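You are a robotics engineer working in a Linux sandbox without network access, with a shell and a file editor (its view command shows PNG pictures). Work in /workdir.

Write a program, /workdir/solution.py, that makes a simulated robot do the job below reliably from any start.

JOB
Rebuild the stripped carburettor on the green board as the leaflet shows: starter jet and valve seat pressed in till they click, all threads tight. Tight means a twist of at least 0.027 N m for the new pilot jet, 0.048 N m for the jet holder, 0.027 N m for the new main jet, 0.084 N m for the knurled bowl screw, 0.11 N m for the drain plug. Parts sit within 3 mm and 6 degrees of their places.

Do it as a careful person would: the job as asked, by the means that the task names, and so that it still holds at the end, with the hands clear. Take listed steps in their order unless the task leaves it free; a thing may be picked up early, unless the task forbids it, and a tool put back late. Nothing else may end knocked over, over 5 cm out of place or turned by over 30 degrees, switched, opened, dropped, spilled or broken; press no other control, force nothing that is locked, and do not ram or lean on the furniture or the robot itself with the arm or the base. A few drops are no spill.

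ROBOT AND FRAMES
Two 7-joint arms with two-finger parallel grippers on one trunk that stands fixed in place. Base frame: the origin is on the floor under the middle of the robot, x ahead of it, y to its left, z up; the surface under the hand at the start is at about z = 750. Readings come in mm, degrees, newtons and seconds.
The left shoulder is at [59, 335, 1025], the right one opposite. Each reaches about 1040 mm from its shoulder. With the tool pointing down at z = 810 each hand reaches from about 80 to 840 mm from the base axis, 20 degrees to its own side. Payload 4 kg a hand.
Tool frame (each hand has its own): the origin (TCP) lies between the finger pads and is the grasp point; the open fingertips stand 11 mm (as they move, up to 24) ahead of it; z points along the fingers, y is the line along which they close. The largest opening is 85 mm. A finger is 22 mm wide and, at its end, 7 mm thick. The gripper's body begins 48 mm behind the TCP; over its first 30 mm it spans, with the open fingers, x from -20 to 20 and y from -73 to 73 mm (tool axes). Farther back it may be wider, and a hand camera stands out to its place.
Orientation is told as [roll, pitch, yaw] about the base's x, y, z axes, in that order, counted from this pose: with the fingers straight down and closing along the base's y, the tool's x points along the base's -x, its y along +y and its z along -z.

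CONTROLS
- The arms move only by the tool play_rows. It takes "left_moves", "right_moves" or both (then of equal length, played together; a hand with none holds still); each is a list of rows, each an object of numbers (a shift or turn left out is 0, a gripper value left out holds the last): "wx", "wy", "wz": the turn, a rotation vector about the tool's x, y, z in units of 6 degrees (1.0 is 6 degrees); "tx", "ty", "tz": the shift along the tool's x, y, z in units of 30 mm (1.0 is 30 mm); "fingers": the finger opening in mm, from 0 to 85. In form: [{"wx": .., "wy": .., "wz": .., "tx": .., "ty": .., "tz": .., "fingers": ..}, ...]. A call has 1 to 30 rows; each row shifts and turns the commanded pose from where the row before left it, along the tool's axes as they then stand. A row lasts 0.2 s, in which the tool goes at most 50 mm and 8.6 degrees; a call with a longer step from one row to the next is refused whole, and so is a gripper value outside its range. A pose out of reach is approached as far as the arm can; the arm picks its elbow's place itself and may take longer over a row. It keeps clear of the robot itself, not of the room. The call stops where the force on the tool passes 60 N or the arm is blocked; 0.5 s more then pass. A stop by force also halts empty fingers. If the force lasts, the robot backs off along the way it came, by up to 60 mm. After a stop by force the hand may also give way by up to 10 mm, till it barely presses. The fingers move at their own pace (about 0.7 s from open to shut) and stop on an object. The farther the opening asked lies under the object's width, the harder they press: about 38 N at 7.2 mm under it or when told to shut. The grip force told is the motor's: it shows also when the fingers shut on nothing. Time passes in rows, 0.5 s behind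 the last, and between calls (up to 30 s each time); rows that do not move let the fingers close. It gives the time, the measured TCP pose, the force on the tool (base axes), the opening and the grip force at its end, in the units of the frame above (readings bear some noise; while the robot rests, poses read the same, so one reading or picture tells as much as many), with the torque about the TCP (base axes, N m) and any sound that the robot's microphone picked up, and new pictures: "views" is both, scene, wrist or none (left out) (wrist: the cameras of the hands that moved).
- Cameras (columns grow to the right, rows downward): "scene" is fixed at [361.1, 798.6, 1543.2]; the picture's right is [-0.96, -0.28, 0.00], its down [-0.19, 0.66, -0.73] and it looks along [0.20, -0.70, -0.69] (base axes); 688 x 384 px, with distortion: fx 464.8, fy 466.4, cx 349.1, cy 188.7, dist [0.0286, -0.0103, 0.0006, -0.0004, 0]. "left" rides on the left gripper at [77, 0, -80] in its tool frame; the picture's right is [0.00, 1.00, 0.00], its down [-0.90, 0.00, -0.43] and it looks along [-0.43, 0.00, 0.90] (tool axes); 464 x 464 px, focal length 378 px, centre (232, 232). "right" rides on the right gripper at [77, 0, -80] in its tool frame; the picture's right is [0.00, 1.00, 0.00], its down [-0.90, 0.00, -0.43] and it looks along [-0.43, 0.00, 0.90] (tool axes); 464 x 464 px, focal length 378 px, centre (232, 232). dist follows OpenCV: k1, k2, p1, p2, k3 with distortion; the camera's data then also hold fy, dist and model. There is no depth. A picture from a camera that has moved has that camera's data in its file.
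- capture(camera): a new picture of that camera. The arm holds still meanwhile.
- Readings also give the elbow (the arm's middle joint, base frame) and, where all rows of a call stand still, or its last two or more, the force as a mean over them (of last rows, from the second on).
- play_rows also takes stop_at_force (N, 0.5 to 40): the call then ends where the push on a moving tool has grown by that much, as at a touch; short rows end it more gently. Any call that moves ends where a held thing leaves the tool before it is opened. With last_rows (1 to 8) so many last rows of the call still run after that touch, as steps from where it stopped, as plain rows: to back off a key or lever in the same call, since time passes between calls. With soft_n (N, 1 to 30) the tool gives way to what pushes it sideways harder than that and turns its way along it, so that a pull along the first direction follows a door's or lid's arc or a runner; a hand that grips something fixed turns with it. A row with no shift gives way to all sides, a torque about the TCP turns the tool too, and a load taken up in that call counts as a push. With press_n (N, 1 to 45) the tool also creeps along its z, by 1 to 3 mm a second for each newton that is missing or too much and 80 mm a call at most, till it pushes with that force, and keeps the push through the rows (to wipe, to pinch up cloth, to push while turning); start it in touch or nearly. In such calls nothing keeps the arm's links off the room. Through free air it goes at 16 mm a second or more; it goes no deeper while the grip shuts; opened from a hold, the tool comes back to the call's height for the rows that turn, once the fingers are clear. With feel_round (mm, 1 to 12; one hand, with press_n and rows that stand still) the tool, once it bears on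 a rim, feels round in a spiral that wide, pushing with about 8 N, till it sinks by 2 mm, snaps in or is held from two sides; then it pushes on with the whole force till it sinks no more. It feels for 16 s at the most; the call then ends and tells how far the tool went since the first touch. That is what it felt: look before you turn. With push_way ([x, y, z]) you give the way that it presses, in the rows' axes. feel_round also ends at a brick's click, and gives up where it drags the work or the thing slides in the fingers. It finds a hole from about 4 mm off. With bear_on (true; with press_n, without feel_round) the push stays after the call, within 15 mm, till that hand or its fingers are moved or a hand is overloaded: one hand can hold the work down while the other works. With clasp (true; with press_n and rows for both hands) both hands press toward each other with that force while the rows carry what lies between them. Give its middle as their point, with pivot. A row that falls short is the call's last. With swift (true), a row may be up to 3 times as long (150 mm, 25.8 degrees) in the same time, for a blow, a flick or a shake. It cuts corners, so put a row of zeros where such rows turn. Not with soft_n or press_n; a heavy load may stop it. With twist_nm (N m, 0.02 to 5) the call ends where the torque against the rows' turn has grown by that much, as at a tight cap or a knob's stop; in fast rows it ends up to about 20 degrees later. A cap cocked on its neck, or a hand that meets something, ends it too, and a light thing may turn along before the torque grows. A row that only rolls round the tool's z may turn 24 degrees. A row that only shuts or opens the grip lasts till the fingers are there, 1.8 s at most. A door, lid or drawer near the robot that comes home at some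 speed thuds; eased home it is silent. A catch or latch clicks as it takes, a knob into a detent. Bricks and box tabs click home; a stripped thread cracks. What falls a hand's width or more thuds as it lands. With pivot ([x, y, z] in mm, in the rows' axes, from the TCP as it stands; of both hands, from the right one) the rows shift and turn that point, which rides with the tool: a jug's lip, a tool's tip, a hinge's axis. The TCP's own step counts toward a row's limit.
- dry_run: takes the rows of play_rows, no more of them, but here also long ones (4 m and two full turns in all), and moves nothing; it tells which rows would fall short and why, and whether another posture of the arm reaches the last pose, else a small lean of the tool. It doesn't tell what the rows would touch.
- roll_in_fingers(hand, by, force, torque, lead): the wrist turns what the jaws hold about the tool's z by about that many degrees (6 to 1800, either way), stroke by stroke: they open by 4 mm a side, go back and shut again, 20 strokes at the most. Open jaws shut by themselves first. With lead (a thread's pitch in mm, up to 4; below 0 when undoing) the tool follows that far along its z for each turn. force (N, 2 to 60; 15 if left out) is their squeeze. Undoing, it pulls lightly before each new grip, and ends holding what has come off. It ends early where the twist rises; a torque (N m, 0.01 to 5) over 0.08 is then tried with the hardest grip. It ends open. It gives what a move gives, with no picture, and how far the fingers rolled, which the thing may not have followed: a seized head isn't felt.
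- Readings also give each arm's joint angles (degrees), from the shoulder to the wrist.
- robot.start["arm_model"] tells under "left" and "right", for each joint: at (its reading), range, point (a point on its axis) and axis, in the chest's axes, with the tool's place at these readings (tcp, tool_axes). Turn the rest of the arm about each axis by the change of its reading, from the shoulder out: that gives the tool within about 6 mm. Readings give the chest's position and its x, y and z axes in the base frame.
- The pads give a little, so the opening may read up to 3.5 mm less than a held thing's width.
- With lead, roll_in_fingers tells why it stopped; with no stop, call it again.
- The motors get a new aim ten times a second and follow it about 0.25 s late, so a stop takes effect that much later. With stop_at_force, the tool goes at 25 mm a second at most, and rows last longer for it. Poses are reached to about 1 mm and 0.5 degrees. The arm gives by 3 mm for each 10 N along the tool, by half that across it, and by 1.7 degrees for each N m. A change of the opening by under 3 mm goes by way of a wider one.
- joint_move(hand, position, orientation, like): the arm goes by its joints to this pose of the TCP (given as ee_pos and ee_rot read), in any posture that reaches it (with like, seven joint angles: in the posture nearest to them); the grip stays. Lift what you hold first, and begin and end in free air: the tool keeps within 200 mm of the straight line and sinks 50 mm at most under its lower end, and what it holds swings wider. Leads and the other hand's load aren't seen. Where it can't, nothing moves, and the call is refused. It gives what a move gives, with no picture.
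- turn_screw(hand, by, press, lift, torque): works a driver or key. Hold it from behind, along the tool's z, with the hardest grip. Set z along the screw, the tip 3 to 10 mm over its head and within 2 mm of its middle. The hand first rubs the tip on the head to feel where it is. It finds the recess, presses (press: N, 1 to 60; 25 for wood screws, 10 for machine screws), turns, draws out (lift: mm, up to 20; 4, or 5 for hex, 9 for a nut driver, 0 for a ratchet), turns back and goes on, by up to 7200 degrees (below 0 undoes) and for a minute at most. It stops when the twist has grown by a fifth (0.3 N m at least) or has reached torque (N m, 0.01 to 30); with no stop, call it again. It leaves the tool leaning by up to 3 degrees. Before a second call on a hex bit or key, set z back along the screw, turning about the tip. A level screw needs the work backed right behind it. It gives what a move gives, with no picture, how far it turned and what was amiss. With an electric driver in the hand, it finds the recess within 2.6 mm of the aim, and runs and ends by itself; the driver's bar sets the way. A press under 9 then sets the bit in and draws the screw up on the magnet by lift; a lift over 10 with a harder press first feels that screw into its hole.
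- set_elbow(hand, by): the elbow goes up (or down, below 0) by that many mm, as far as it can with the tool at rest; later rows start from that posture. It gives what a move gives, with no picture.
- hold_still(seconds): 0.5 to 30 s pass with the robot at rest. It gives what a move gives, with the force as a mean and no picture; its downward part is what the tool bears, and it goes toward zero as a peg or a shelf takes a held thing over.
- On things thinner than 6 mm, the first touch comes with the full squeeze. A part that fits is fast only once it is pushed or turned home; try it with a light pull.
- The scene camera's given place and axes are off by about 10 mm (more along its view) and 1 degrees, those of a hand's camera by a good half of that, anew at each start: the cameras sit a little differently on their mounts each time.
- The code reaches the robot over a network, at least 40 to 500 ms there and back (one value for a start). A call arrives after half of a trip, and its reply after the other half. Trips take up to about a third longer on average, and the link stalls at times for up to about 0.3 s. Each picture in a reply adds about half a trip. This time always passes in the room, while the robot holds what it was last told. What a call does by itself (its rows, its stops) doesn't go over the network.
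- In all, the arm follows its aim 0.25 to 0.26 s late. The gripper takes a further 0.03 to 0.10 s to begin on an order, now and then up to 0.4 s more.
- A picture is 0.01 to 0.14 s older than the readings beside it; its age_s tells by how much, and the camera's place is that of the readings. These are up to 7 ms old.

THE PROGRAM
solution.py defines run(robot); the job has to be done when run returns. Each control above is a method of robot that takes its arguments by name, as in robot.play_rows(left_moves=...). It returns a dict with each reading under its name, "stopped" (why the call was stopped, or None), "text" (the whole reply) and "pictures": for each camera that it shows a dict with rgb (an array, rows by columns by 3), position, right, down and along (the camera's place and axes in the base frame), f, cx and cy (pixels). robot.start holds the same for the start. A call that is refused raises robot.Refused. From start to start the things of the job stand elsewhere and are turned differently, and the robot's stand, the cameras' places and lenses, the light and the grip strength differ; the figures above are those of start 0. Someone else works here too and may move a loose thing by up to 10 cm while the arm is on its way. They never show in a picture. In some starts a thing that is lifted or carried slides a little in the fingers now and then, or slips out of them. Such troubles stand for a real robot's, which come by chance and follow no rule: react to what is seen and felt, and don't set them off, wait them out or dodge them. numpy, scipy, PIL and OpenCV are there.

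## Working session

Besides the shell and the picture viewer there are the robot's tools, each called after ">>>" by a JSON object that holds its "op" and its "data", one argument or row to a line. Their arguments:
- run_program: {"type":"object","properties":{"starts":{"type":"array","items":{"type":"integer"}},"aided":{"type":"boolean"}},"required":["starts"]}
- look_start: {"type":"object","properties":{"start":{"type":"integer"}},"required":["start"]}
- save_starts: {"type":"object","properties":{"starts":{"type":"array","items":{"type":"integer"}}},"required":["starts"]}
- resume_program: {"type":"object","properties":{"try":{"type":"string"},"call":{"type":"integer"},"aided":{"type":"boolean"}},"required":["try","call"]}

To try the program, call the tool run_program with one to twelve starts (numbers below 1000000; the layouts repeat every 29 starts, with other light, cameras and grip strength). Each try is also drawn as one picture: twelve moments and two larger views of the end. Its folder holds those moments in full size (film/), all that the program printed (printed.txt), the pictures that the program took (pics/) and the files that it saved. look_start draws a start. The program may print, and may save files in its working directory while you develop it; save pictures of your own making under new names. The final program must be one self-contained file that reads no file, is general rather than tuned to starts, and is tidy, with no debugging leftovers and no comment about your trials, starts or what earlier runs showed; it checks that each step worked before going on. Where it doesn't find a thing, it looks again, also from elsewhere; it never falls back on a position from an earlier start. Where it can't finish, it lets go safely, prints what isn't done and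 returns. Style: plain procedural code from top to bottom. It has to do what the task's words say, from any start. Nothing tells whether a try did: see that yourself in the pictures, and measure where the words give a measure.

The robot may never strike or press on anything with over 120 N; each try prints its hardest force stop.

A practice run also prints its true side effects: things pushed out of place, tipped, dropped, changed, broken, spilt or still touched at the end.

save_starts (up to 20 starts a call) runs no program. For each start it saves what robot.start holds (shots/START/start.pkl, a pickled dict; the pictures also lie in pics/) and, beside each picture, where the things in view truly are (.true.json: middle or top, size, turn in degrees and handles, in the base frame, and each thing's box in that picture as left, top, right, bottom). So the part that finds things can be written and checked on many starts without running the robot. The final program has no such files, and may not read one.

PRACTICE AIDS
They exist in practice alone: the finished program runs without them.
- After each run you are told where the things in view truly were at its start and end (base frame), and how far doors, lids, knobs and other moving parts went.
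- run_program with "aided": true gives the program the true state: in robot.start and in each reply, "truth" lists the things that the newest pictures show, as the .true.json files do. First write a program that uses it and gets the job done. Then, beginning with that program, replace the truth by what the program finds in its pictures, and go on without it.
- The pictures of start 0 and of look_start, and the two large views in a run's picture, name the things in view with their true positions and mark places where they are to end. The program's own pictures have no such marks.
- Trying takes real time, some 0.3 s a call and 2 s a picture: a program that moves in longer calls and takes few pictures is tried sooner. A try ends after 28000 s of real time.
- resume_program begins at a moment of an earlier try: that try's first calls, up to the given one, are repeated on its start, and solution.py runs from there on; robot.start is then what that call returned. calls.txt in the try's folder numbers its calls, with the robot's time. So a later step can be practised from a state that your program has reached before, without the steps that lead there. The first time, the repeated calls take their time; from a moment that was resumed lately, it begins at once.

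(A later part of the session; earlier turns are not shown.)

```bash
cd /workdir && cat src/25_models.py src/30_vision.py src/40_world.py
```

```text
# ---------------------------------------------------------------- the carburettor and its parts
# The body's frame lies under its stand, x toward the intake. A part's frame lies at its foot.

DECK = 103.2
BARREL_Z = 76.5


def boss(x, y, diameter, bottom, top, bore):
    return joined(prism(ring(diameter, x, y), bottom, top), mark(ring(bore, x, y), top, spacing=1.5))


def tube(diameter, x0, x1):
    return placed(prism(ring(diameter), x0, x1, 3.0), shifted(Z_TO_X, BARREL_Z * Z))


STAND = box(-60, 60, -55, 55, 0, 11.5, 6)
BODY = joined(
    boss(5, 0, 15, DECK, DECK + 16, 7.4), boss(-15, 0, 14, DECK, DECK + 10, 8.8),
    boss(22, 0, 9, DECK, DECK + 8, 5), boss(-22, -19, 9, DECK, DECK + 8, 5),
    *[boss(s * 46.3, 0, 10.2, 95, DECK + 1.7, 5) for s in (-1, 1)],
    *[box(-8, 26, s * 14.2, s * 17.9, DECK, DECK + 5) for s in (-1, 1)],
    *[box(-33.7, -24.6, s * 7.5, s * 10.5, DECK, DECK + 32) for s in (-1, 1)],
    mark(rectangle(-34.6, 34.6, -23.6, 23.6, 4), DECK + 5, spacing=3),
    prism(rectangle(-42.1, 42.1, -31, 31, 9), DECK - 6, DECK, 3.0),
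    tube(33.3, 53.3, 67.3), tube(40.4, 50.3, 53.3), tube(44.7, -54.2, -40), STAND,
    unlined(tube(34, -40, 50)), unlined(prism(ring(46), 10, 70)))

SHAPES = {
    "starter jet": turned_part((ring(4), 6.5), (ring(6), 21), bore=2.3),
    "pilot jet": turned_part((ring(4), 6.6), (ring(7.2), 15.4)),
    "valve seat": turned_part((ring(7.8), 5), (ring(11), 14), bore=6.8),
    "jet holder": turned_part((ring(5.8), 7), (hexagon(10), 19), bore=4.5),
    "main jet": turned_part((ring(3.9), 5), (hexagon(8), 12), bore=2),
    "float needle": turned_part((ring(3.5), 3), (ring(4.9), 14), (ring(2.4), 16)),
    "jet baffle": turned_part((ring(17.4), 13), bore=12.5),
    "drain plug": turned_part((ring(9), 7), (ring(16.3), 8.5), (hexagon(13.7), 18)),
    **dict.fromkeys(("first screw", "second screw"), turned_part((ring(4.3), 11), (ring(3.8), 48), (ring(12.7), 59))),
    "copper washer": turned_part((ring(17), 2), bore=10.8),
    "twin float": joined(
        *[rounded_box(-11, 30.7, s * 10, s * 22.5, 0, 21.2, 4) for s in (-1, 1)],
        box(-15.85, -7.7, -16.2, 16.2, 21.6, 22.4, 1.0), box(-30.5, -15.85, -6.6, 6.6, 21.6, 22.4, 1.0),
        placed(prism(ring(2.8, sides=12), -12.1, 12.1, 1.0, False), frame((-28.9, 0, 23.4), turn(90 * X)))),
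    "gasket": joined(
        mark(rectangle(-41, 41, -29.75, 29.75, 8), 2), mark(rectangle(-37, 37, -26, 26, 4), 2),
        blocks(*[(-37, 37, s * 26, s * 29.75, 0, 2) for s in (-1, 1)], (37, 41, -26, 26, 0, 2), (-41, -37, -26, 26, 0, 2))),
    "float bowl": joined(
        prism(rectangle(-40.2, 40.2, -29.2, 29.2, 7.75), 0, 36.3, 3), boss(0, 0, 23.1, 39, 46.4, 19.4),
        mark(rectangle(-37.65, 37.65, -26.65, 26.65, 6), 39, spacing=3), blocks((-36, 36, -25, 25, 36, 39)),
        *[boss(s * 46.5, 0, 10, 0, 38, 5.5) for s in (-1, 1)]),
    "intake collar": joined(prism(ring(49.5, sides=36), -7, 7), mark(ring(37, sides=36), 7),
                            mark(ring(37, sides=36), -7, -Z)),
}

# The board's frame lies in the middle of its top, x away from the robot.
SLAB = box(-125, 125, -300, 300, -12, 0, 6)
RACKS = joined(
    box(-70.3, -49.7, 101, 263.5, 0, 7, 4), box(10, 30.2, 191.2, 263.5, 0, 6, 4), box(75.2, 95.2, -281, -208.2, 0, 48, 4),
    box(3, 27, -281.8, -254, 0, 8, 4), box(2, 28, -226, -218, 0, 9, 4),
    blocks((-55, -47, -261, -228, 0, 4), (-93, -85, -261, -228, 0, 4), (38, 93, -104, -98.5, 0, 9), (38, 93, -181.5, -175.5, 0, 9)))
BOARD = joined(SLAB, RACKS)
SURROUNDINGS = joined(
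    blocks((-174, 600, -1200, 1200, -60, -12), (142, 600, -420, 160, -12, 35), (55, 400, -1000, -425, -12, 150)),
    unlined(placed(prism(np.array([(140, -12), (340, -12), (340, 262)]), -590, -150, 500), frame(rotation=turn(90 * X)))))
LYING = turn(-90 * Y)
RACKED = {
    "gasket": frame((65, -140, 9), turn(90 * Z)), "copper washer": frame((15, -222, 9)),
    "first screw": frame((85, -222, 2)), "second screw": frame((85, -267, 2)),
    "intake collar": frame((-69, -245, 25), turn(90 * Z) @ LYING)}
RACK_SPREAD = [2, 2, 0.3, 0.5, 0.5, 3]
SYMMETRY = {"jet holder": 60, "main jet": 60, "drain plug": 60, "twin float": 360, "float bowl": 180, "gasket": 180}
LARGE = ("float bowl", "twin float")
BRASS = ("starter jet", "pilot jet", "valve seat", "jet holder", "main jet")
THIN = {"gasket": mark(rectangle(-39, 39, -27.9, 27.9, 6), 2), "copper washer": mark(ring(14), 2)}  # with their middle lines
SCREWS = ("first screw", "second screw")
COLLAR = "intake collar"
# How a loose part stands out in the survey: at which heights, how wide, how far off its middle, among how many spots.
SIGHTING = {"float bowl": ((34, 40, 46), 18, 12, 14), "twin float": ((8, 14, 20), 40, 30, 14),
            **dict.fromkeys(("jet baffle", "drain plug"), ((8, 13, 18), 22, 8, 35)),
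            **dict.fromkeys(BRASS, ((4, 8, 12), 10, 5, 30)),
            **dict.fromkeys(SCREWS, ((4, 8, 12), 10, 30, 30)),
            "float needle": ((4, 8, 12), 10, 4, 100), "copper washer": ((1,), 20, 8, 35),
            "gasket": ((1,), 12, 50, 30), COLLAR: ((8, 14, 20), 40, 30, 14)}

# In the leaflet's order. The part's axis in the body's frame, then the height of its foot over the deck (for the collar:
# along the intake): where it first meets something, from where on it is in, how far the fingers take it, and when home.
PLACES = {
    "starter jet": ((-22, -19), 8, 5, 1.8, 1.8),
    "pilot jet": ((22, 0), 8, 9.4, 7, 2.8),
    "valve seat": ((-15, 0), 10, 8.6, 7.2, 5.3),
    "jet holder": ((5, 0), 16, 15.2, 13, 8.3),
    "main jet": ((5, 0), 28, 29.5, 27, 22.9),
    "float needle": ((-15, 0), 19.3, 16, 16.3, 10.1),
    "jet baffle": ((5, 0), 35, 20, 17.5, 16.2),
    "twin float": ((-1.1, 0), 27, 8.5, 5.9, 5.9),
    "gasket": ((0, 0), 35, 3.9, 3, 0),
    "float bowl": ((0, 0), 36, 4.7, 2.5, 2.5),
    "first screw": ((46.4, 0), 41, 36, 29, -4.4),
    "second screw": ((-46.4, 0), 41, 36, 29, -4.4),
    "copper washer": ((0, 0), 51.5, 53.5, 50, 47.5),
    "drain plug": ((0, 0), 49.5, 49.2, 47, 42.8),
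    COLLAR: ((0, 0), 74.3, 66, 59.8, 60.2)}
# The width between the fingers, the fingertips' place in the part's frame, and how far the fingers keep to one side.
GRIPS = {
    "starter jet": (6, 12 * Z, 6), "pilot jet": (7.2, 8.5 * Z, 6), "valve seat": (11, 9.5 * Z, 6),
    "jet holder": (10, 14 * Z, 0), "main jet": (8, 6.3 * Z, 0), "float needle": (4.9, 9 * Z, 2.2),
    "jet baffle": (17.4, 6 * Z, 0), "twin float": (45, 8 * X + 8 * Z, 0), "gasket": (59.5, -2.5 * Z, 0),
    "float bowl": (58.4, 20 * Z, 0), **dict.fromkeys(SCREWS, (12.7, 50 * Z, 0)), "copper washer": (17, -2.5 * Z, 0),
    "drain plug": (13.7, 10.5 * Z, 0), COLLAR: (49.5, 0 * Z, 0)}
PRESSED = ("starter jet", "valve seat")
# The pitch, the degrees from the first thread to the seat, and the twist to tighten with.
THREADS = {"pilot jet": (0.7, 2200, 0.05), "jet holder": (0.75, 2160, 0.09), "main jet": (0.7, 2170, 0.075),
           **dict.fromkeys(SCREWS, (0.7, 2235, 0.115)), "drain plug": (1.0, 1800, 0.16)}


# ---------------------------------------------------------------- pictures and edge fitting

def look(hand):
    return make_view(call("capture", camera=hand)["pictures"][hand], hand, tool(hand), opening(hand))


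def make_view(picture, hand, measured, gap):
    """A hand's picture. The hand's pose comes from the camera's, less its steady offsets from the tool's reading."""
    nominal = frame(CAMERA_PLACE, Rotation.from_matrix(CAMERA_AXES).as_matrix())
    axes = Rotation.from_matrix(np.c_[picture["right"], picture["down"], picture["along"]]).as_matrix()
    hand_pose = frame(picture["position"], axes) @ inverse(nominal)
    state["offsets"][hand].append(np.c_[hand_pose[:3, :3], np.eye(3), hand_pose[:3, 3] - measured[:3, 3]])
    terms, offsets = np.hsplit(np.vstack(state["offsets"][hand]), [6])
    steady = np.linalg.solve(terms.T @ terms + np.diag([0.01] * 3 + [0.1, 0.1, 2]), terms.T @ offsets[:, 0])
    hand_pose = shifted(hand_pose, -terms[-3:] @ steady)
    rgb = picture["rgb"].astype(np.float32) / 255
    return {"hand": hand, "gap": gap, "nominal": hand_pose @ nominal, "tool": hand_pose, "f": picture["f"],
            "centre": np.array([picture["cx"], picture["cy"]]) - 0.5, "rgb": rgb,
            "smooth": cv2.GaussianBlur(np.sqrt(rgb), (0, 0), 0.6),
            "gripper": solids_at(blocks(*finger_blocks(gap)), hand_pose)}


def camera(view, mount=None):
    mount = state["mount"][view["hand"]] if mount is None else mount
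    if view.get("mount") is not mount:
        view.update(mount=mount, eye=view["nominal"] @ frame(mount[:3], turn(mount[3:])))
    return view["eye"]


def project(view, points, eye=None):
    eye = camera(view) if eye is None else eye
    local = (np.asarray(points, float) - eye[:3, 3]) @ eye[:3, :3]
    return view["centre"] + view["f"] * local[..., :2] / np.maximum(local[..., 2:], 1.0)


def sight(view, pixels):
    """The eye and the directions in which it sees these pixels."""
    eye, flat = camera(view), (np.asarray(pixels, float) - view["centre"]) / view["f"]
    return eye[:3, 3], np.concatenate([flat, np.ones_like(flat[..., :1])], -1) @ eye[:3, :3].T


def on_level(view, pixels, z):
    eye, rays = sight(view, pixels)
    return eye + rays * (z - eye[2]) / rays[..., 2:]


def in_picture(view, pixels, margin=3):
    return ((pixels > margin) & (pixels < np.array(view["rgb"].shape[1::-1]) - 1 - margin)).all(-1)


def sample(image, pixels):
    pixels = pixels.astype(np.float32)
    return cv2.remap(image, pixels[..., 0], pixels[..., 1], cv2.INTER_CUBIC, borderMode=cv2.BORDER_REPLICATE)


def shown_edges(view, shape, pose, others=(), most=1200):
    """The shape's edge points that this view should show, in the shape's frame."""
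    eye = camera(view)[:3, 3]
    local_eye, edges = apply(inverse(pose), eye), shape["edges"]
    toward = local_eye - edges[:, :3]
    first, second = (toward * edges[:, 6:9]).sum(1) > 0, (toward * edges[:, 9:12]).sum(1) > 0
    edges = edges[(first != second) | (first & second & (edges[:, 12] > 0))]
    every = len(edges) // most + 1
    edges = edges[::every] * ([1] * 13 + [every])
    edges = edges[~hidden(edges[:, :3], local_eye, shape["solids"])]
    points = apply(pose, edges[:, :3])
    blocked = hidden(points, eye, others) | hidden(points, eye, view["gripper"] if shape["solids"] else (), 0.3)
    return edges[~blocked & in_picture(view, project(view, points))]


def find_edges(view, edges, pose, reach):
    """Search across each projected edge for a step in colour: its place, normal and strength."""
    pixels = project(view, apply(pose, edges[:, :3]))
    along = project(view, apply(pose, edges[:, :3] + 0.1 * edges[:, 3:6])) - pixels
    normals = along[:, ::-1] * [1, -1] / (np.linalg.norm(along, axis=1, keepdims=True) + 1e-9)
    offsets = np.arange(-reach - 1, reach + 1.01, 0.25)
    profile = sample(view["smooth"], pixels[:, None] + offsets[:, None] * normals[:, None])
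    slope, offsets = np.linalg.norm(profile[:, 4:] - profile[:, :-4], axis=2), offsets[3:-3]
    before, here, after = slope[:, :-2], slope[:, 1:-1], slope[:, 2:]
    merit = ((here >= before) & (here > after)) * np.sqrt(here) * np.exp(-0.5 * (offsets / reach) ** 2)
    best = np.arange(len(edges)), merit.argmax(1)
    bend = np.minimum(before[best] - 2 * here[best] + after[best], -1e-6)
    offset = offsets[best[1]] + np.clip(0.125 * (before[best] - after[best]) / bend, -0.25, 0.25)
    strength = np.clip(here[best] / 0.06 - 0.15, 0, 1) * (merit[best] > 0)
    return pixels + offset[:, None] * normals, normals, strength


def fit_edges(sights, guess, spread, reaches, others=()):
    """Adjust parameters till the shapes' edges lie on those in the pictures.

    sights(parameters) lists (view, camera pose, shape, shape's pose); spread says how far each parameter
    may be off. Returns the parameters and the share of the edges' length that was matched.
    """
    guess, spread = np.array(guess, float), np.array(spread, float)
    values = guess.copy()
    for reach in reaches:
        found = []
        for view, eye, shape, pose in sights(values):
            view = dict(view, mount=state["mount"][view["hand"]], eye=eye)
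            edges = shown_edges(view, shape, pose, others)
            found.append((edges, *find_edges(view, edges, pose, reach)) if len(edges) else None)
        if not any(found):
            return values, 0.0

        def misses(parameters):
            return np.concatenate([((project(view, apply(pose, f[0][:, :3]), eye) - f[1]) * f[2]).sum(1)
                                   for (view, eye, _, pose), f in zip(sights(parameters), found) if f])

        length = np.concatenate([f[0][:, 13] for f in found if f])
        strength = np.concatenate([f[3] for f in found if f])
        miss = misses(values)
        slopes = np.array([(misses(values + change) - miss) / 0.01 for change in 0.01 * np.eye(len(values))]).T
        change = np.zeros(len(values))
        for _ in range(4):
            weights = np.sqrt(length) * strength / (1 + ((miss + slopes @ change) / (reach / 3)) ** 2)
            change = np.linalg.solve(slopes.T * weights @ slopes + np.diag(spread ** -2),
                                     (guess - values) * spread ** -2 - slopes.T @ (weights * miss))
        values, miss = values + change, miss + slopes @ change
    return values, float((length * strength * np.exp(-(miss / 0.9) ** 2)).sum() / length.sum())


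def nudged(pose, change):
    return frame(pose[:3, 3] + change[:3], turn(change[3:6]) @ pose[:3, :3])


def fit_pose(views, shape, pose, spread, reaches=(5, 3, 2, 1.5), others=()):
    """Refine a shape's pose; spread is how far it may be off along and about the base's axes."""
    def sights(change):
        moved = nudged(pose, change)
        return [(view, eye, shape, moved) for view, eye in zip(views, eyes)]

    eyes = [camera(view) for view in views]
    change, match = fit_edges(sights, np.zeros(6), spread, reaches, others)
    return nudged(pose, change), match


def finger_sights(view, mount, gap):
    """The pale strips on the fingers' flanks, whose place on the hand is known."""
    return [(view, camera(view, mount), FINGER_STRIP,
             view["tool"] @ frame((11.0, s * (gap / 2 + 4.27), fingertip(gap) - 2.8))) for s in (-1, 1)]


def mount_from_fingers(views):
    """How the camera sits on its mount, from the strips on the fingers: a wide search, then a fit."""
    across, deep = np.arange(-14, 14.1, 1.0), np.arange(-30, 30.1, 2.0)
    shifts = np.stack(np.meshgrid(across, across, deep), -1).reshape(-1, 3)
    edges = FINGER_STRIP["edges"][::3]
    outward = 1.2 * np.cross(edges[:, 3:6], edges[:, 6:9])
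    score = np.zeros(len(shifts))
    for view in views:
        grey = view["smooth"].mean(2)
        for _, eye, _, pose in finger_sights(view, np.zeros(6), view["gap"]):
            inner, outer = (sample(grey, project(view, apply(pose, edges[:, :3] + s * outward)
                                                 - (shifts @ eye[:3, :3].T)[:, None], eye)) for s in (-1, 1))
            score += np.clip(inner - outer, -0.08, 0.08).sum(1)

    def sights(values):
        return [s for view, slack in zip(views, values[6:]) for s in finger_sights(view, values[:6], view["gap"] + slack)]

    guess = np.r_[shifts[score.argmax()], np.zeros(3 + len(views))]
    values, match = fit_edges(sights, guess, [3] * 3 + [0.6] * 3 + [0.25] * len(views), (7, 5, 3, 2, 1.5, 1.5))
    return values[:6], match


def edge_field(view, blur):
    """At each pixel the direction of the edge there, as a doubled angle, and how clear it is."""
    if ("field", blur) not in view:
        image = cv2.GaussianBlur(view["smooth"], (0, 0), 0.1 + blur / 3)
        du, dv = (cv2.Scharr(image, -1, *order) / 32 for order in ((1, 0), (0, 1)))
        field = np.dstack([(du * du - dv * dv).sum(2), 2 * (du * dv).sum(2)])
        field /= (du * du + dv * dv).sum(2, keepdims=True) + 0.025 ** 2
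        view["field", blur] = cv2.GaussianBlur(field, (0, 0), blur)
    return view["field", blur]


def slide_pose(views, shape, pose, radius, step, blur, others=(), most=120):
    """Slide the pose level to where the shape's edges agree best with the pictures. Returns it and its merit."""
    span = np.arange(-(radius // step), radius // step + 1) * step
    shifts = np.stack(np.meshgrid(span, span, [0]), -1).reshape(-1, 3)
    shifts = shifts[np.linalg.norm(shifts, axis=1) <= radius]
    total, weight = np.zeros(len(shifts)), 0.0
    for view in views:
        edges, eye = shown_edges(view, shape, pose, others, most), camera(view)
        if len(edges):
            points = apply(pose, edges[:, :3])
            du, dv = (project(view, apply(pose, edges[:, :3] + edges[:, 3:6] * edges[:, 13:])) - project(view, points)).T
            length = np.hypot(du, dv) + 1e-9
            x, y, z = (np.float32((points - eye[:3, 3]) @ axis) + np.float32(shifts @ axis)[:, None] for axis in eye[:3, :3].T)
            u, v = (np.float32(view["f"]) * a / z + np.float32(c) for a, c in zip((x, y), view["centre"]))
            field = cv2.remap(edge_field(view, blur), u, v, cv2.INTER_LINEAR).reshape(len(shifts), -1)
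            total += field @ np.float32(np.c_[dv * dv - du * du, -2 * du * dv] / length[:, None]).ravel()
            weight += length.sum()
    return shifted(pose, shifts[total.argmax()]), float(total.max() / (weight + 10))


# ---------------------------------------------------------------- room for the gripper

def gripper_blocks(gap):
    """The whole hand in the tool frame: fingers, body, wrist, camera and its housing."""
    return finger_blocks(gap) + [(-20, 20, -73, 73, -78, -48), (-46, 46, -46, 46, -300, -78),
                                 (60, 100, -20, 20, -112, -70), (0, 78, -46, 46, -190, -150)]


def separation(solid, others):
    """How far a convex solid stands from the nearest of the others, at the least; below 0 they overlap."""
    def beyond(a, b):
        return ((b["corners"] @ a["planes"][:, :3].T).min(0) - a["planes"][:, 3]).max()

    return min((max(beyond(solid, other), beyond(other, solid)) for other in others), default=np.inf)


def clearance(pose, gap, solids):
    """How far the hand stands from the nearest of the solids, at the least."""
    corners = np.array([block_solid(*block)["corners"] for block in gripper_blocks(gap)])
    low, high, placed_corners = corners.min(1), corners.max(1), apply(pose, corners)
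    to_tool, least = inverse(pose), np.inf
    for solid in solids:
        local = apply(to_tool, solid["corners"])
        apart = np.maximum(local.min(0) - high, low - local.max(0)).max(1)
        if apart.min() < least:
            planes = solid["planes"]
            apart = np.maximum(apart, ((placed_corners @ planes[:, :3].T).min(1) - planes[:, 3]).max(1))
            least = min(least, apart.min())
    return float(least)


def aimed(hand, point, yaw, distance, lean=0.0):
    """The tool pose from which the hand's camera looks at the point."""
    axes = pointing_down(yaw, lean)
    return leaned(hand, frame(point - axes @ (CAMERA_PLACE + distance * CAMERA_AXES[:, 2]), axes), point)
```

```bash
cd /workdir && cat src/50_search.py src/60_travel.py
```

```text
# ---------------------------------------------------------------- finding the board and the things on it

def green(rgb):
    red, strength, blue = np.moveaxis(rgb + 0.015, -1, 0)
    return (strength > 1.15 * red) & (strength > 0.98 * blue)


def board_from_colour(views):
    """The place where a rectangle of the board's size covers the most green."""
    points = []
    for view in views:
        pixels = np.argwhere(ndimage.binary_opening(green(view["rgb"]), iterations=2))[::3, ::-1]
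        points.append(on_level(view, pixels, BOARD_Z))
    points, best = np.vstack(points), (0, None)
    for yaw in np.arange(-20, 20.1, 1.0):
        local = points @ turn(yaw * Z)
        covered, xs, ys = np.histogram2d(local[:, 0], local[:, 1], [np.arange(100, 1100, 4), np.arange(-800, 800, 4)])
        share = cv2.blur((covered > 0).astype(np.float32), (149, 61)) + cv2.blur((covered > 0).astype(np.float32), (153, 65))
        i, j = np.unravel_index(share.argmax(), share.shape)
        if share[i, j] > best[0]:
            best = share[i, j], frame(turn(yaw * Z) @ [xs[i] + 2, ys[j] + 2, BOARD_Z], turn(yaw * Z))
    return best[1]


def fit_board(views, board):
    """The board's pose and, along with it, finer values for how both cameras sit on their mounts."""
    def sights(values):
        pose, mounts = nudged(board, np.r_[values[:2], 0, 0, 0, values[2]]), dict(zip(HANDS, values[3:].reshape(2, 6)))
        return ([(view, camera(view, mounts[view["hand"]]), BOARD, pose) for view in views]
                + [s for hand, pair in state["calibration"].items() for view in pair for s in finger_sights(view, mounts[hand], view["gap"])])

    guess = np.r_[0, 0, 0, state["mount"]["left"], state["mount"]["right"]]
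    values, match = fit_edges(sights, guess, [5, 5, 2] + ([0.3] * 3 + [0.15] * 3) * 2, (9, 5, 3, 2, 1.5))
    state["mount"] = dict(zip(HANDS, values[3:].reshape(2, 6)))
    return nudged(board, np.r_[values[:2], 0, 0, 0, values[2]]), match


def outline_mask(view, solids, grow=0):
    """The pixels that the solids cover."""
    mask, eye = np.zeros(view["rgb"].shape[:2], np.uint8), camera(view)
    for solid in solids:
        if ((solid["corners"] - eye[:3, 3]) @ eye[:3, 2]).min() > 5:
            corners = np.round(8 * project(view, solid["corners"], eye)).astype(np.int32)
            cv2.fillConvexPoly(mask, cv2.convexHull(corners), 1, shift=3)
    return cv2.dilate(mask, np.ones((2 * grow + 1,) * 2, np.uint8)) > 0


def on_board(points, margin=0.0):
    local = apply(inverse(state["board"]), points)
    return (abs(local[..., :2]) <= np.array([125, 300]) - margin).all(-1)


def grounded(points):
    """The points, put down on the board or on the bench beside it."""
    points = np.array(points, float)
    points[..., 2] = np.where(on_board(points), BOARD_Z, BENCH_Z)
    return points


def ground_grid(step):
    xs, ys = np.meshgrid(np.arange(-172, 150, step), np.arange(-430, 450, step), indexing="ij")
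    return grounded(apply(state["board"], np.stack([xs, ys, 0 * xs], -1)))


def gathered(views, images, points, solids=()):
    """What each view's image shows at the points; NaN where it is hidden or outside."""
    layers = []
    for view, image in zip(views, images):
        image = np.where(outline_mask(view, view["gripper"], 6) | outline_mask(view, solids, 2), np.nan, image)
        pixels = project(view, points).astype(np.float32)
        layers.append(cv2.remap(image.astype(np.float32), pixels, None, cv2.INTER_LINEAR, borderValue=np.nan))
    return np.array(layers)


def standing_out(view):
    """How much each pixel differs from its surroundings."""
    around = cv2.medianBlur(np.uint8(255 * view["smooth"]), 31) / 255
    difference = view["smooth"] - around
    hue = difference - difference.mean(2, keepdims=True)
    return abs(difference.mean(2)) + 3 * np.linalg.norm(hue, axis=2)


def peaks(views, heights, size, solids):
    """Places where the views agree that something of about this size stands out at one of the heights, best first."""
    grid = ground_grid(1.5)
    for view in views:
        if "standing out" not in view:
            view["standing out"] = np.sqrt(np.minimum(standing_out(view), 0.25))
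    maps = []
    for height in heights:
        layers = gathered(views, [view["standing out"] for view in views], grid + height * Z, solids)
        count = np.isfinite(layers).sum(0)
        agreed = ((np.nansum(layers, 0) + 0.05) / (count + 0.5)) ** 2
        agreed = cv2.GaussianBlur(agreed.astype(np.float32), (0, 0), size / 1.5 / 5)
        sides = [np.roll(agreed, np.round(size / 1.5 * np.array([np.cos(a), np.sin(a)])).astype(int), (0, 1))
                 for a in np.arange(12) * np.pi / 6]
        maps.append(agreed - np.max([np.minimum(a, b) for a, b in zip(sides, sides[6:])], 0))
    score, level = np.max(maps, 0), np.argmax(maps, 0)
    tops = np.argwhere((score == ndimage.maximum_filter(score, int(size))) & (score > 0.01))
    return [(grid[i, j] + heights[level[i, j]] * Z, score[i, j]) for i, j in sorted(tops, key=lambda top: -score[tuple(top)])]


@cache
def corners_of(name):
    return np.vstack([solid["corners"] for solid in SHAPES[name]["solids"]])


@cache
def middle_of(name):
    return (corners_of(name).min(0) + corners_of(name).max(0)) / 2


@cache
def size_of(name):
    return float(np.linalg.norm(corners_of(name) - middle_of(name), axis=1).max())


def centre(name, pose):
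    return apply(pose, middle_of(name))


def resting(name, rotation, spot, floor):
    """The part's pose when it rests on this floor with its middle over the spot."""
    position = spot - rotation @ middle_of(name)
    return frame([*position[:2], floor - (corners_of(name) @ rotation[2]).min()], rotation)


@cache
def lying(name):
    """The rotation with which the part comes to rest on its side."""
    corners = corners_of(name) - middle_of(name)
    return max((turn(angle * X) for angle in range(78, 103)), key=lambda rotation: (corners @ rotation[2]).min())


def floors_near(spot, slack, solids):
    """The heights of what lies under and around the spot: the bench, the board or the tops of solids."""
    points = grounded([spot + [x, y, 0] for x, y in product(np.linspace(-slack, slack, 5), repeat=2)])
    for solid in near_line(solids, spot, spot - 50 * Z, 1.5 * slack):
        top = solid["corners"][:, 2].max()
        over = (np.c_[points[:, :2], np.tile([top - 0.5, -1], (len(points), 1))] @ solid["planes"].T).max(1) < 0
        points[over & (points[:, 2] < top) & (top < spot[2] + 2), 2] = top
    return [floor for floor in set(points[:, 2].round(1)) if floor > spot[2] - 65]


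def ways_to_rest(name, spot, toppled, solids):
    """Poses that the part may have near this spot, each with how far it may be off."""
    slack = size_of(name)
    floors = floors_near(spot, slack / 2 + 2, solids)
    spins = [turn(spin * Z) for spin in np.arange(0, SYMMETRY.get(name, 1), 15 if slack > 20 else 20)]
    if not toppled and name not in SCREWS:
        return [(resting(name, spin, spot, floor), [2, 2, 0.2, 0.01, 0.01, 10 if name in SYMMETRY else 0.01])
                for floor in floors for spin in spins]
    beyond = abs(apply(inverse(state["board"]), spot)[:2]) - [125, 300]
    edge_way, flat = state["board"][:3, 1 - beyond.argmax()], []
    askew = [(turn(tilt * edge_way) @ spin, BENCH_Z) for tilt in (-22, -11, 11, 22) for spin in spins
             if abs(beyond.max()) < slack + 8 and BENCH_Z > spot[2] - 65]
    if name in LARGE or name in THIN:
        askew += [(spin, floor + 3) for spin in spins for floor in floors]
    else:
        flat += [spin @ turn(180 * X) for spin in spins if name in (*BRASS, "drain plug")]
        flat += [turn(spin * Z) @ lying(name) for spin in range(0, 360, 20)]
    return ([(resting(name, rotation, spot, floor), [2, 2, 1.5, 6, 6, 10]) for rotation, floor in askew]
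            + [(resting(name, rotation, spot, floor), [2, 2, 0.15, 1.5, 1.5, 10]) for rotation in flat for floor in floors])


def showing(views, spot, others, most=4):
    """The views that show this spot best."""
    clear = [view for view in views if in_picture(view, project(view, spot), 12)
             and not hidden(spot[None] + 1.5 * Z, camera(view)[:3, 3], view["gripper"] + others, 2).any()]
    return sorted(clear, key=lambda view: np.linalg.norm(project(view, spot) - view["centre"]))[:most]


def colour_at(views, points):
    return np.mean([sample(view["rgb"], project(view, points)[None])[0] for view in views], (0, 1))


def brassy(views, spot):
    red, _, blue = colour_at(views, spot + np.array(list(product((-1.5, 0, 1.5), repeat=3)))) + 0.02
    return (red - blue) / (red + blue) > 0.1


def colour_merit(views, name, pose, others):
    """The jets and the seat are of brass, the washer is red and the gasket green; the needle is grey, with a red tip."""
    if name in THIN:
        lines = [(view, apply(pose, shown_edges(view, THIN[name], pose, others + view["gripper"])[:, :3])) for view in views]
        rgb = np.vstack([[[0, 0, 0]]] + [sample(view["rgb"], project(view, line)[None])[0] for view, line in lines if len(line)])
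        return float(np.mean(green(rgb) if name == "gasket" else rgb[:, 0] > 1.25 * rgb[:, 1]) - 1) / 2
    if name in BRASS:
        return 0.0 if brassy(views, centre(name, pose)) else -0.2
    if name != "float needle":
        return 0.0
    redness = []
    for view in views:
        toward = unit(apply(inverse(pose), camera(view)[:3, 3]) * [1, 1, 0])
        facing = np.array([turn(angle * Z) @ toward for angle in (-40, 0, 40)])
        tip, stem = (np.sqrt(abs(colour_at([view], apply(pose, radius * facing + z * Z)))) for radius, z in ((1.75, 1.3), (2.45, 9)))
        redness.append((tip[0] - tip[1]) / (tip[0] + tip[1] + 0.1) - (stem[0] - stem[1]) / (stem[0] + stem[1] + 0.1))
    return float(np.clip(np.mean(redness), -0.1, 0.1))


def refine(views, name, pose, spread, others):
    """Fit a part that is within a few mm of this pose. Returns a merit between 0 and 1, and its pose."""
    reaches = (8, 5, 3, 2, 1.5) if size_of(name) > 20 else (3, 2, 1.5)
    pose, match = fit_pose(views, SHAPES[name], pose, spread, reaches, others)
    agreement = slide_pose(views, SHAPES[name], pose, 0, 1, 0.8, others, 400)[1]
    return (match + agreement) / 2 + colour_merit(views, name, pose, others), pose


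def recognise(views, name, spots, radius, toppled, others):
    """Guesses at the part's pose near these spots, at most one for each."""
    step, blur = (3.0, 2.5) if size_of(name) > 20 else (1.0, 0.8)
    tries = []
    for spot in spots:
        near = showing(views, spot, others)
        slid = [(*slide_pose(near, SHAPES[name], pose, radius, step, blur, (), 80), spread)
                for pose, spread in ways_to_rest(name, spot, toppled, others) if near]
        tries += [(near, sorted(slid, key=lambda t: -t[1]))] if slid else []
    guesses = []
    for near, slid in sorted(tries, key=lambda t: -t[1][0][1])[:60 if name == "float needle" else 6]:
        best = slid[:1 if len(spots) > 30 else 4]
        merit, pose = max((refine(near, name, pose, spread, others) for pose, _, spread in best), key=lambda fit: fit[0])
        merit -= 0.0 if not toppled else 0.03 if pose[2, 2] > 0.8 else 0.04 if name in BRASS else 0.1
        merit -= 0.15 * sum(np.linalg.norm(centre(name, pose) - spot) < 5 for spot in state["empty"])
        if merit > 0.26 and len(showing(views, centre(name, pose), others)) >= min(2, len(views)):
            guesses.append({"name": name, "pose": pose, "merit": merit})
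    return guesses


def same_place(guess, other):
    way = centre(guess["name"], guess["pose"]) - centre(other["name"], other["pose"])
    return np.linalg.norm(way[:2]) < max(size_of(guess["name"]), size_of(other["name"])) / 2 + 2


def likeliest(guesses):
    """One guess for each part, the best ones first, and no two in one place."""
    chosen = {}
    for guess in sorted(guesses, key=lambda guess: -guess["merit"]):
        if guess["name"] not in chosen and not any(same_place(guess, other) for other in chosen.values()):
            chosen[guess["name"]] = guess
    return chosen


def search(views, names, others, level=0.0, around=None):
    """Add guesses at where these parts are: standing, and toppled if that fits poorly. The level counts from the ground."""
    spots, hiding = {}, [solid for solid in others if not level or solid["corners"][:, 2].max() > BOARD_Z + level + 35]
    for toppled, name in product((False, True), names):
        chosen = likeliest(state["guesses"])
        if name not in chosen or chosen[name]["merit"] < 0.52:
            heights, size, radius, count = SIGHTING[name]
            if size not in spots:
                spots[size] = [spot for spot, _ in peaks(views, np.add(heights, level), size, hiding)
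                               if around is None or np.linalg.norm((spot - around)[:2]) < (70 if level > 60 else 150)]
            sure = [solid for guess in chosen.values() if guess["merit"] > 0.52
                    for solid in solids_at(SHAPES[guess["name"]], guess["pose"])]
            free = [spot for spot in spots[size][:count] if not near_line(sure, spot, spot, -2)
                    and (near := showing(views, spot, others)) and (name not in BRASS or brassy(near, spot))]
            state["guesses"] += recognise(views, name, free, radius + 2 * toppled, toppled, others)


def body_from_survey(views, shape):
    """The body's stand lies in a large patch of the board that no view shows green."""
    grid = ground_grid(2.0)
    seen_green = np.nansum(gathered(views, [green(view["rgb"]) for view in views], grid + 8 * Z), 0) > 0.5
    covered = ndimage.binary_closing(~seen_green & on_board(grid, 3), iterations=2)
    patches, count = ndimage.label(ndimage.binary_opening(covered, np.hypot(*np.ogrid[-12:13, -12:13]) <= 12))
    tries = []
    for patch in range(1, count + 1):
        place = grid[patches == patch].mean(0)
        near = showing(views, place + DECK * Z, [], 5)
        tries += [(*slide_pose(near, shape, frame(place, turn(yaw * Z)), 44, 3, 3.0), near) for yaw in range(0, 360, 6)]
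    fits = [fit_pose(near, shape, pose, [4, 4, 0.1, 0.01, 0.01, 4], (9, 6, 4, 2, 1.5))
            for pose, _, near in sorted(tries, key=lambda t: -t[1])[:4]]
    return max(fits, key=lambda fit: fit[1], default=(None, 0.0))


# ---------------------------------------------------------------- what stands where, and ways around it

def assembly(apart_from=None):
    """The body with those of the fitted parts that can be seen."""
    names = list(state["fitted"])
    names = names[names.index("float bowl"):] if "float bowl" in names else names
    return joined(BODY, *[placed(SHAPES[name], state["fitted"][name]) for name in names if name != apart_from])


def fixtures(apart_from=None):
    body = solids_at(assembly(apart_from), state["body"]) if state["body"] is not None else []
    return solids_at(RACKS, state["board"]) + body


def loose_solids(apart_from=None):
    return [solid for name, guess in likeliest(state["guesses"]).items() if name != apart_from
            for solid in solids_at(SHAPES[name], guess["pose"])]


def obstacles(apart_from=None):
    return solids_at(joined(SLAB, SURROUNDINGS), state["board"]) + fixtures(apart_from) + loose_solids(apart_from)


def raised(hand, pose):
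    """The pose, lifted till the hand and its load are above everything on the board."""
    corners = [block_solid(*block)["corners"] for block in gripper_blocks(0)]
    if state["held"]:
        corners.append(apply(state["held"]["grip"], corners_of(state["held"]["name"])))
    return leaned(hand, shifted(pose, max(SAFE_Z - apply(pose, np.vstack(corners))[:, 2].min(), 0) * Z))


def travel(hand, goal, fingers=None):
    """Go to the goal: straight if the hand is empty and the way is clear, else up, across and down."""
    if state["busy"] not in (None, hand):
        park(state["busy"])
    state["busy"] = hand
    gaps, solids = (opening(hand), fingers or opening(hand)), obstacles()
    if not state["held"] and all(clearance(pose, gap, solids) > 8 for pose in way_through(hand, [goal], 25) for gap in gaps):
        move(hand, goal, fingers=fingers)
    else:
        move(hand, raised(hand, tool(hand)))
        move(hand, raised(hand, goal), goal, fingers=fingers)


def park(hand):
    """Take the hand aside, and the arm back to its plain posture if it has strayed from that."""
    place = np.array([400.0, 540.0 * SIDE[hand], 1010.0])
    yaw = heading(place - state["shoulder"][hand]) + 90 * SIDE[hand]
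    move(hand, raised(hand, tool(hand)))
    joints = np.array(state["now"][hand + "_joint angles"])
    if joints[1] > 0 and joints[5] > 0 and abs(joints[[0, 2, 4]]).max() < 100:
        move(hand, frame(place, pointing_down(yaw)))
    else:
        move(hand, leaned(hand, shifted(tool(hand), 60 * Z)))
        call("joint_move", hand=hand, position=place.tolist(), orientation=[0.0, 0.0, wrap(yaw)],
             like=[-30.0, 20.0, 0.0, 90.0, 0.0, 70.0, 90.0])
    state["busy"] = None


# ---------------------------------------------------------------- looking

def calibrate(hand, view):
    """Find how the camera sits on the hand, from this view and one with the fingers nearly shut."""
    set_fingers(hand, 20)
    pair = [view, look(hand)]
    mount, match = mount_from_fingers(pair)
    if match > 0.7:
        state["mount"][hand], state["calibration"][hand] = mount, pair


def survey(distance=300, around=None):
    """Pictures of the board and the bench beside it, or of the part of them around a point."""
    views, inset = [], 0.6 * (300 - distance)
    for hand in sorted(HANDS, key=lambda hand: hand != state["busy"]):
        ys = SIDE[hand] * np.arange(0.185 * distance, 420, 0.385 * distance)
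        for x, y, far in [(-inset, y, False) for y in ys[::-1]] + [(inset - 30, y, True) for y in ys]:
            point = apply(state["board"], [x, y, 0])
            if around is not None and abs(point[1] - around[1]) > 140:
                continue
            yaw = 180 if far else SIDE[hand] * max(0, SIDE[hand] * heading(point - state["shoulder"][hand]) + 22)
            solids, poses = obstacles(), [aimed(hand, point, yaw, d) for d in range(distance, 301, 20)]
            travel(hand, next((pose for pose in poses if clearance(pose, 85, solids) > 12), poses[-1]), 85)
            views.append(look(hand))
            if hand not in state["calibration"] and abs(y) < 200:
                calibrate(hand, views[-1])
    return views


def look_closely(points, hiding, distance=165):
    """Two pictures of the points, from two sides, past the solids that could hide them."""
    point, solids, hand = points.mean(0), obstacles(), state["busy"]
    if hand is None or stretch(hand, frame(point + 70 * Z, TOOL_DOWN)) > ARM_REACH + (30 if point[2] > 830 else -30):
        hand = nearest_hand(point)
    azimuth, present = heading(point - state["shoulder"][hand]), present_wrist_turn(hand)
    hiding = [solid for solid in hiding if (np.c_[points, -np.ones(len(points))] @ solid["planes"].T).max(1).min() > 0.5]
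    for farther, lean in product((0, 35, 85, 135), (0, 20)):
        poses = {u: aimed(hand, point, azimuth + u, distance + farther, lean) for u in range(30, 331, 20)}
        good = [u for u, pose in poses.items() if reachable(hand, pose) and clearance(pose, 85, solids) > 10
                and not hidden(points, apply(pose, CAMERA_PLACE), hiding, 0).any()]
        pairs = [(0.3 * abs(a - present) + abs(abs(a - b) - 80), a, b) for a, b in product(good, good) if abs(a - b) >= 40]
        if pairs:
            views = []
            for u in min(pairs)[1:]:
                travel(hand, poses[u], 85)
                views.append(look(hand))
            return views
    raise Trouble("there is no free sight of the place")


def find_body():
    for distance in (300, 260):
        views = survey(distance)
        state["board"], _ = fit_board(views, board_from_colour(views))
        pose, match = body_from_survey(views, assembly())
        if match > 0.28:
            state["body"] = pose
            return views
    raise Trouble("the carburettor's body was not found")


def refit_body(views, apart_from=None, others=()):
    """Refine the body's pose; it is taken to have been pushed only if that fits clearly better."""
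    shape, starts = assembly(apart_from), [state["body"]]
    stayed = fit_pose(views, shape, state["body"], [0.5, 0.5, 0.1, 0.02, 0.02, 0.5], (2.5, 1.5, 1.5), others)
    if stayed[1] < 0.45:
        slid = [slide_pose(views, shape, state["body"] @ frame(rotation=turn(spin * Z)), 22, 2, 2.5, others)
                for spin in range(-24, 25, 3)]
        starts += [pose for pose, _ in sorted(slid, key=lambda fit: -fit[1])[:2]]
    pushed = max((fit_pose(views, shape, pose, [3, 3, 0.1, 0.02, 0.02, 3], (8, 5, 3, 2, 1.5), others) for pose in starts),
                 key=lambda fit: fit[1])
    pose, match = pushed if pushed[1] > stayed[1] + 0.05 else stayed
    if match < 0.25:
        raise Trouble("the body is not where it was")
    state["body"] = pose


def look_at_body():
    views = look_closely(apply(state["body"], [[0, 0, DECK + 20]]), [], 200)
    refit_body(views)
    return views


def unfitted():
    return [name for name in PLACES if name not in state["fitted"]]


def forget(name, pose):
    """Drop all guesses at the place where this part is thought to be."""
    state["guesses"] = [guess for guess in state["guesses"] if not same_place(guess, {"name": name, "pose": pose})]


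def remember(name, pose, spread=None):
    """Note where the part should be. With a spread, a close look also tries this very pose."""
    state["guesses"].append({"name": name, "pose": pose, "merit": 1.0, "known": spread or name in RACKED and RACK_SPREAD})


def inspect(guess):
    """Replace the guesses at this place by what a close look shows there."""
    name, pose = guess["name"], guess["pose"]
    spot, large = centre(name, pose), size_of(name) > 20
    forget(name, pose)
    hiding = fixtures() + loose_solids()
    state["guesses"].append(guess)
    points = spot + np.array([[0, 0, 10], [0, 0, 25]] if large else [[0, 0, 0], [0, 0, 4]])
    try:
        views = look_closely(points, hiding, 200 if large else 165)
    finally:
        forget(name, pose)
    others, found = fixtures(), []
    if guess.get("known"):
        pose = slide_pose(views, SHAPES[name], pose, 8, 1, 1.5, others)[0]
        merit, pose = refine(views, name, pose, guess["known"], others)
        found.append({"name": name, "pose": pose, "merit": merit + 0.3 * (merit > 0.3), "known": guess["known"]})
    kinds = [name] if large or name in RACKED else [kind for kind in unfitted() if kind not in RACKED and kind not in LARGE]
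    for toppled in (False, True):
        if not any(guess["merit"] > 0.55 for guess in found):
            found += [guess for kind in kinds for guess in recognise(views, kind, [spot], 9 if large else 6, toppled, others)]
    state["guesses"] += [dict(guess, close=True) for guess in found
                         if guess["merit"] > (0.28 if guess["name"] == "float needle" else 0.34)]


def searches(around):
    """Views to search, with the levels and the point to search around: near that point first, then everywhere."""
    yield [], (), None
    if around is not None:
        yield survey(240, around), (0, 10), around
        if np.linalg.norm((around - state["body"][:3, 3])[:2]) < 150:
            yield look_at_body(), (DECK + 41 * ("float bowl" in state["fitted"]),), state["body"][:3, 3]
    yield survey(300), (0,), None
    yield survey(200), (0, 10), None


def find(name):
    """The part's pose from a close look. If it is not where it was thought to be, search again, wider and closer."""
    last, around = likeliest(state["guesses"]).get(name), state["lost"]
    if around is None and last and last["merit"] > 0.45:
        around = centre(name, last["pose"])
    for guess in state["guesses"]:
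        guess["close"] = False
    for views, levels, point in searches(around):
        for level in levels:
            search(views, [name], fixtures(), level, point)
        for _ in range(6):
            guess = likeliest(state["guesses"]).get(name)
            if guess is None:
                break
            if guess.get("close"):
                state["lost"] = None
                return guess["pose"]
            inspect(guess)
    raise Trouble("it was not found")
```

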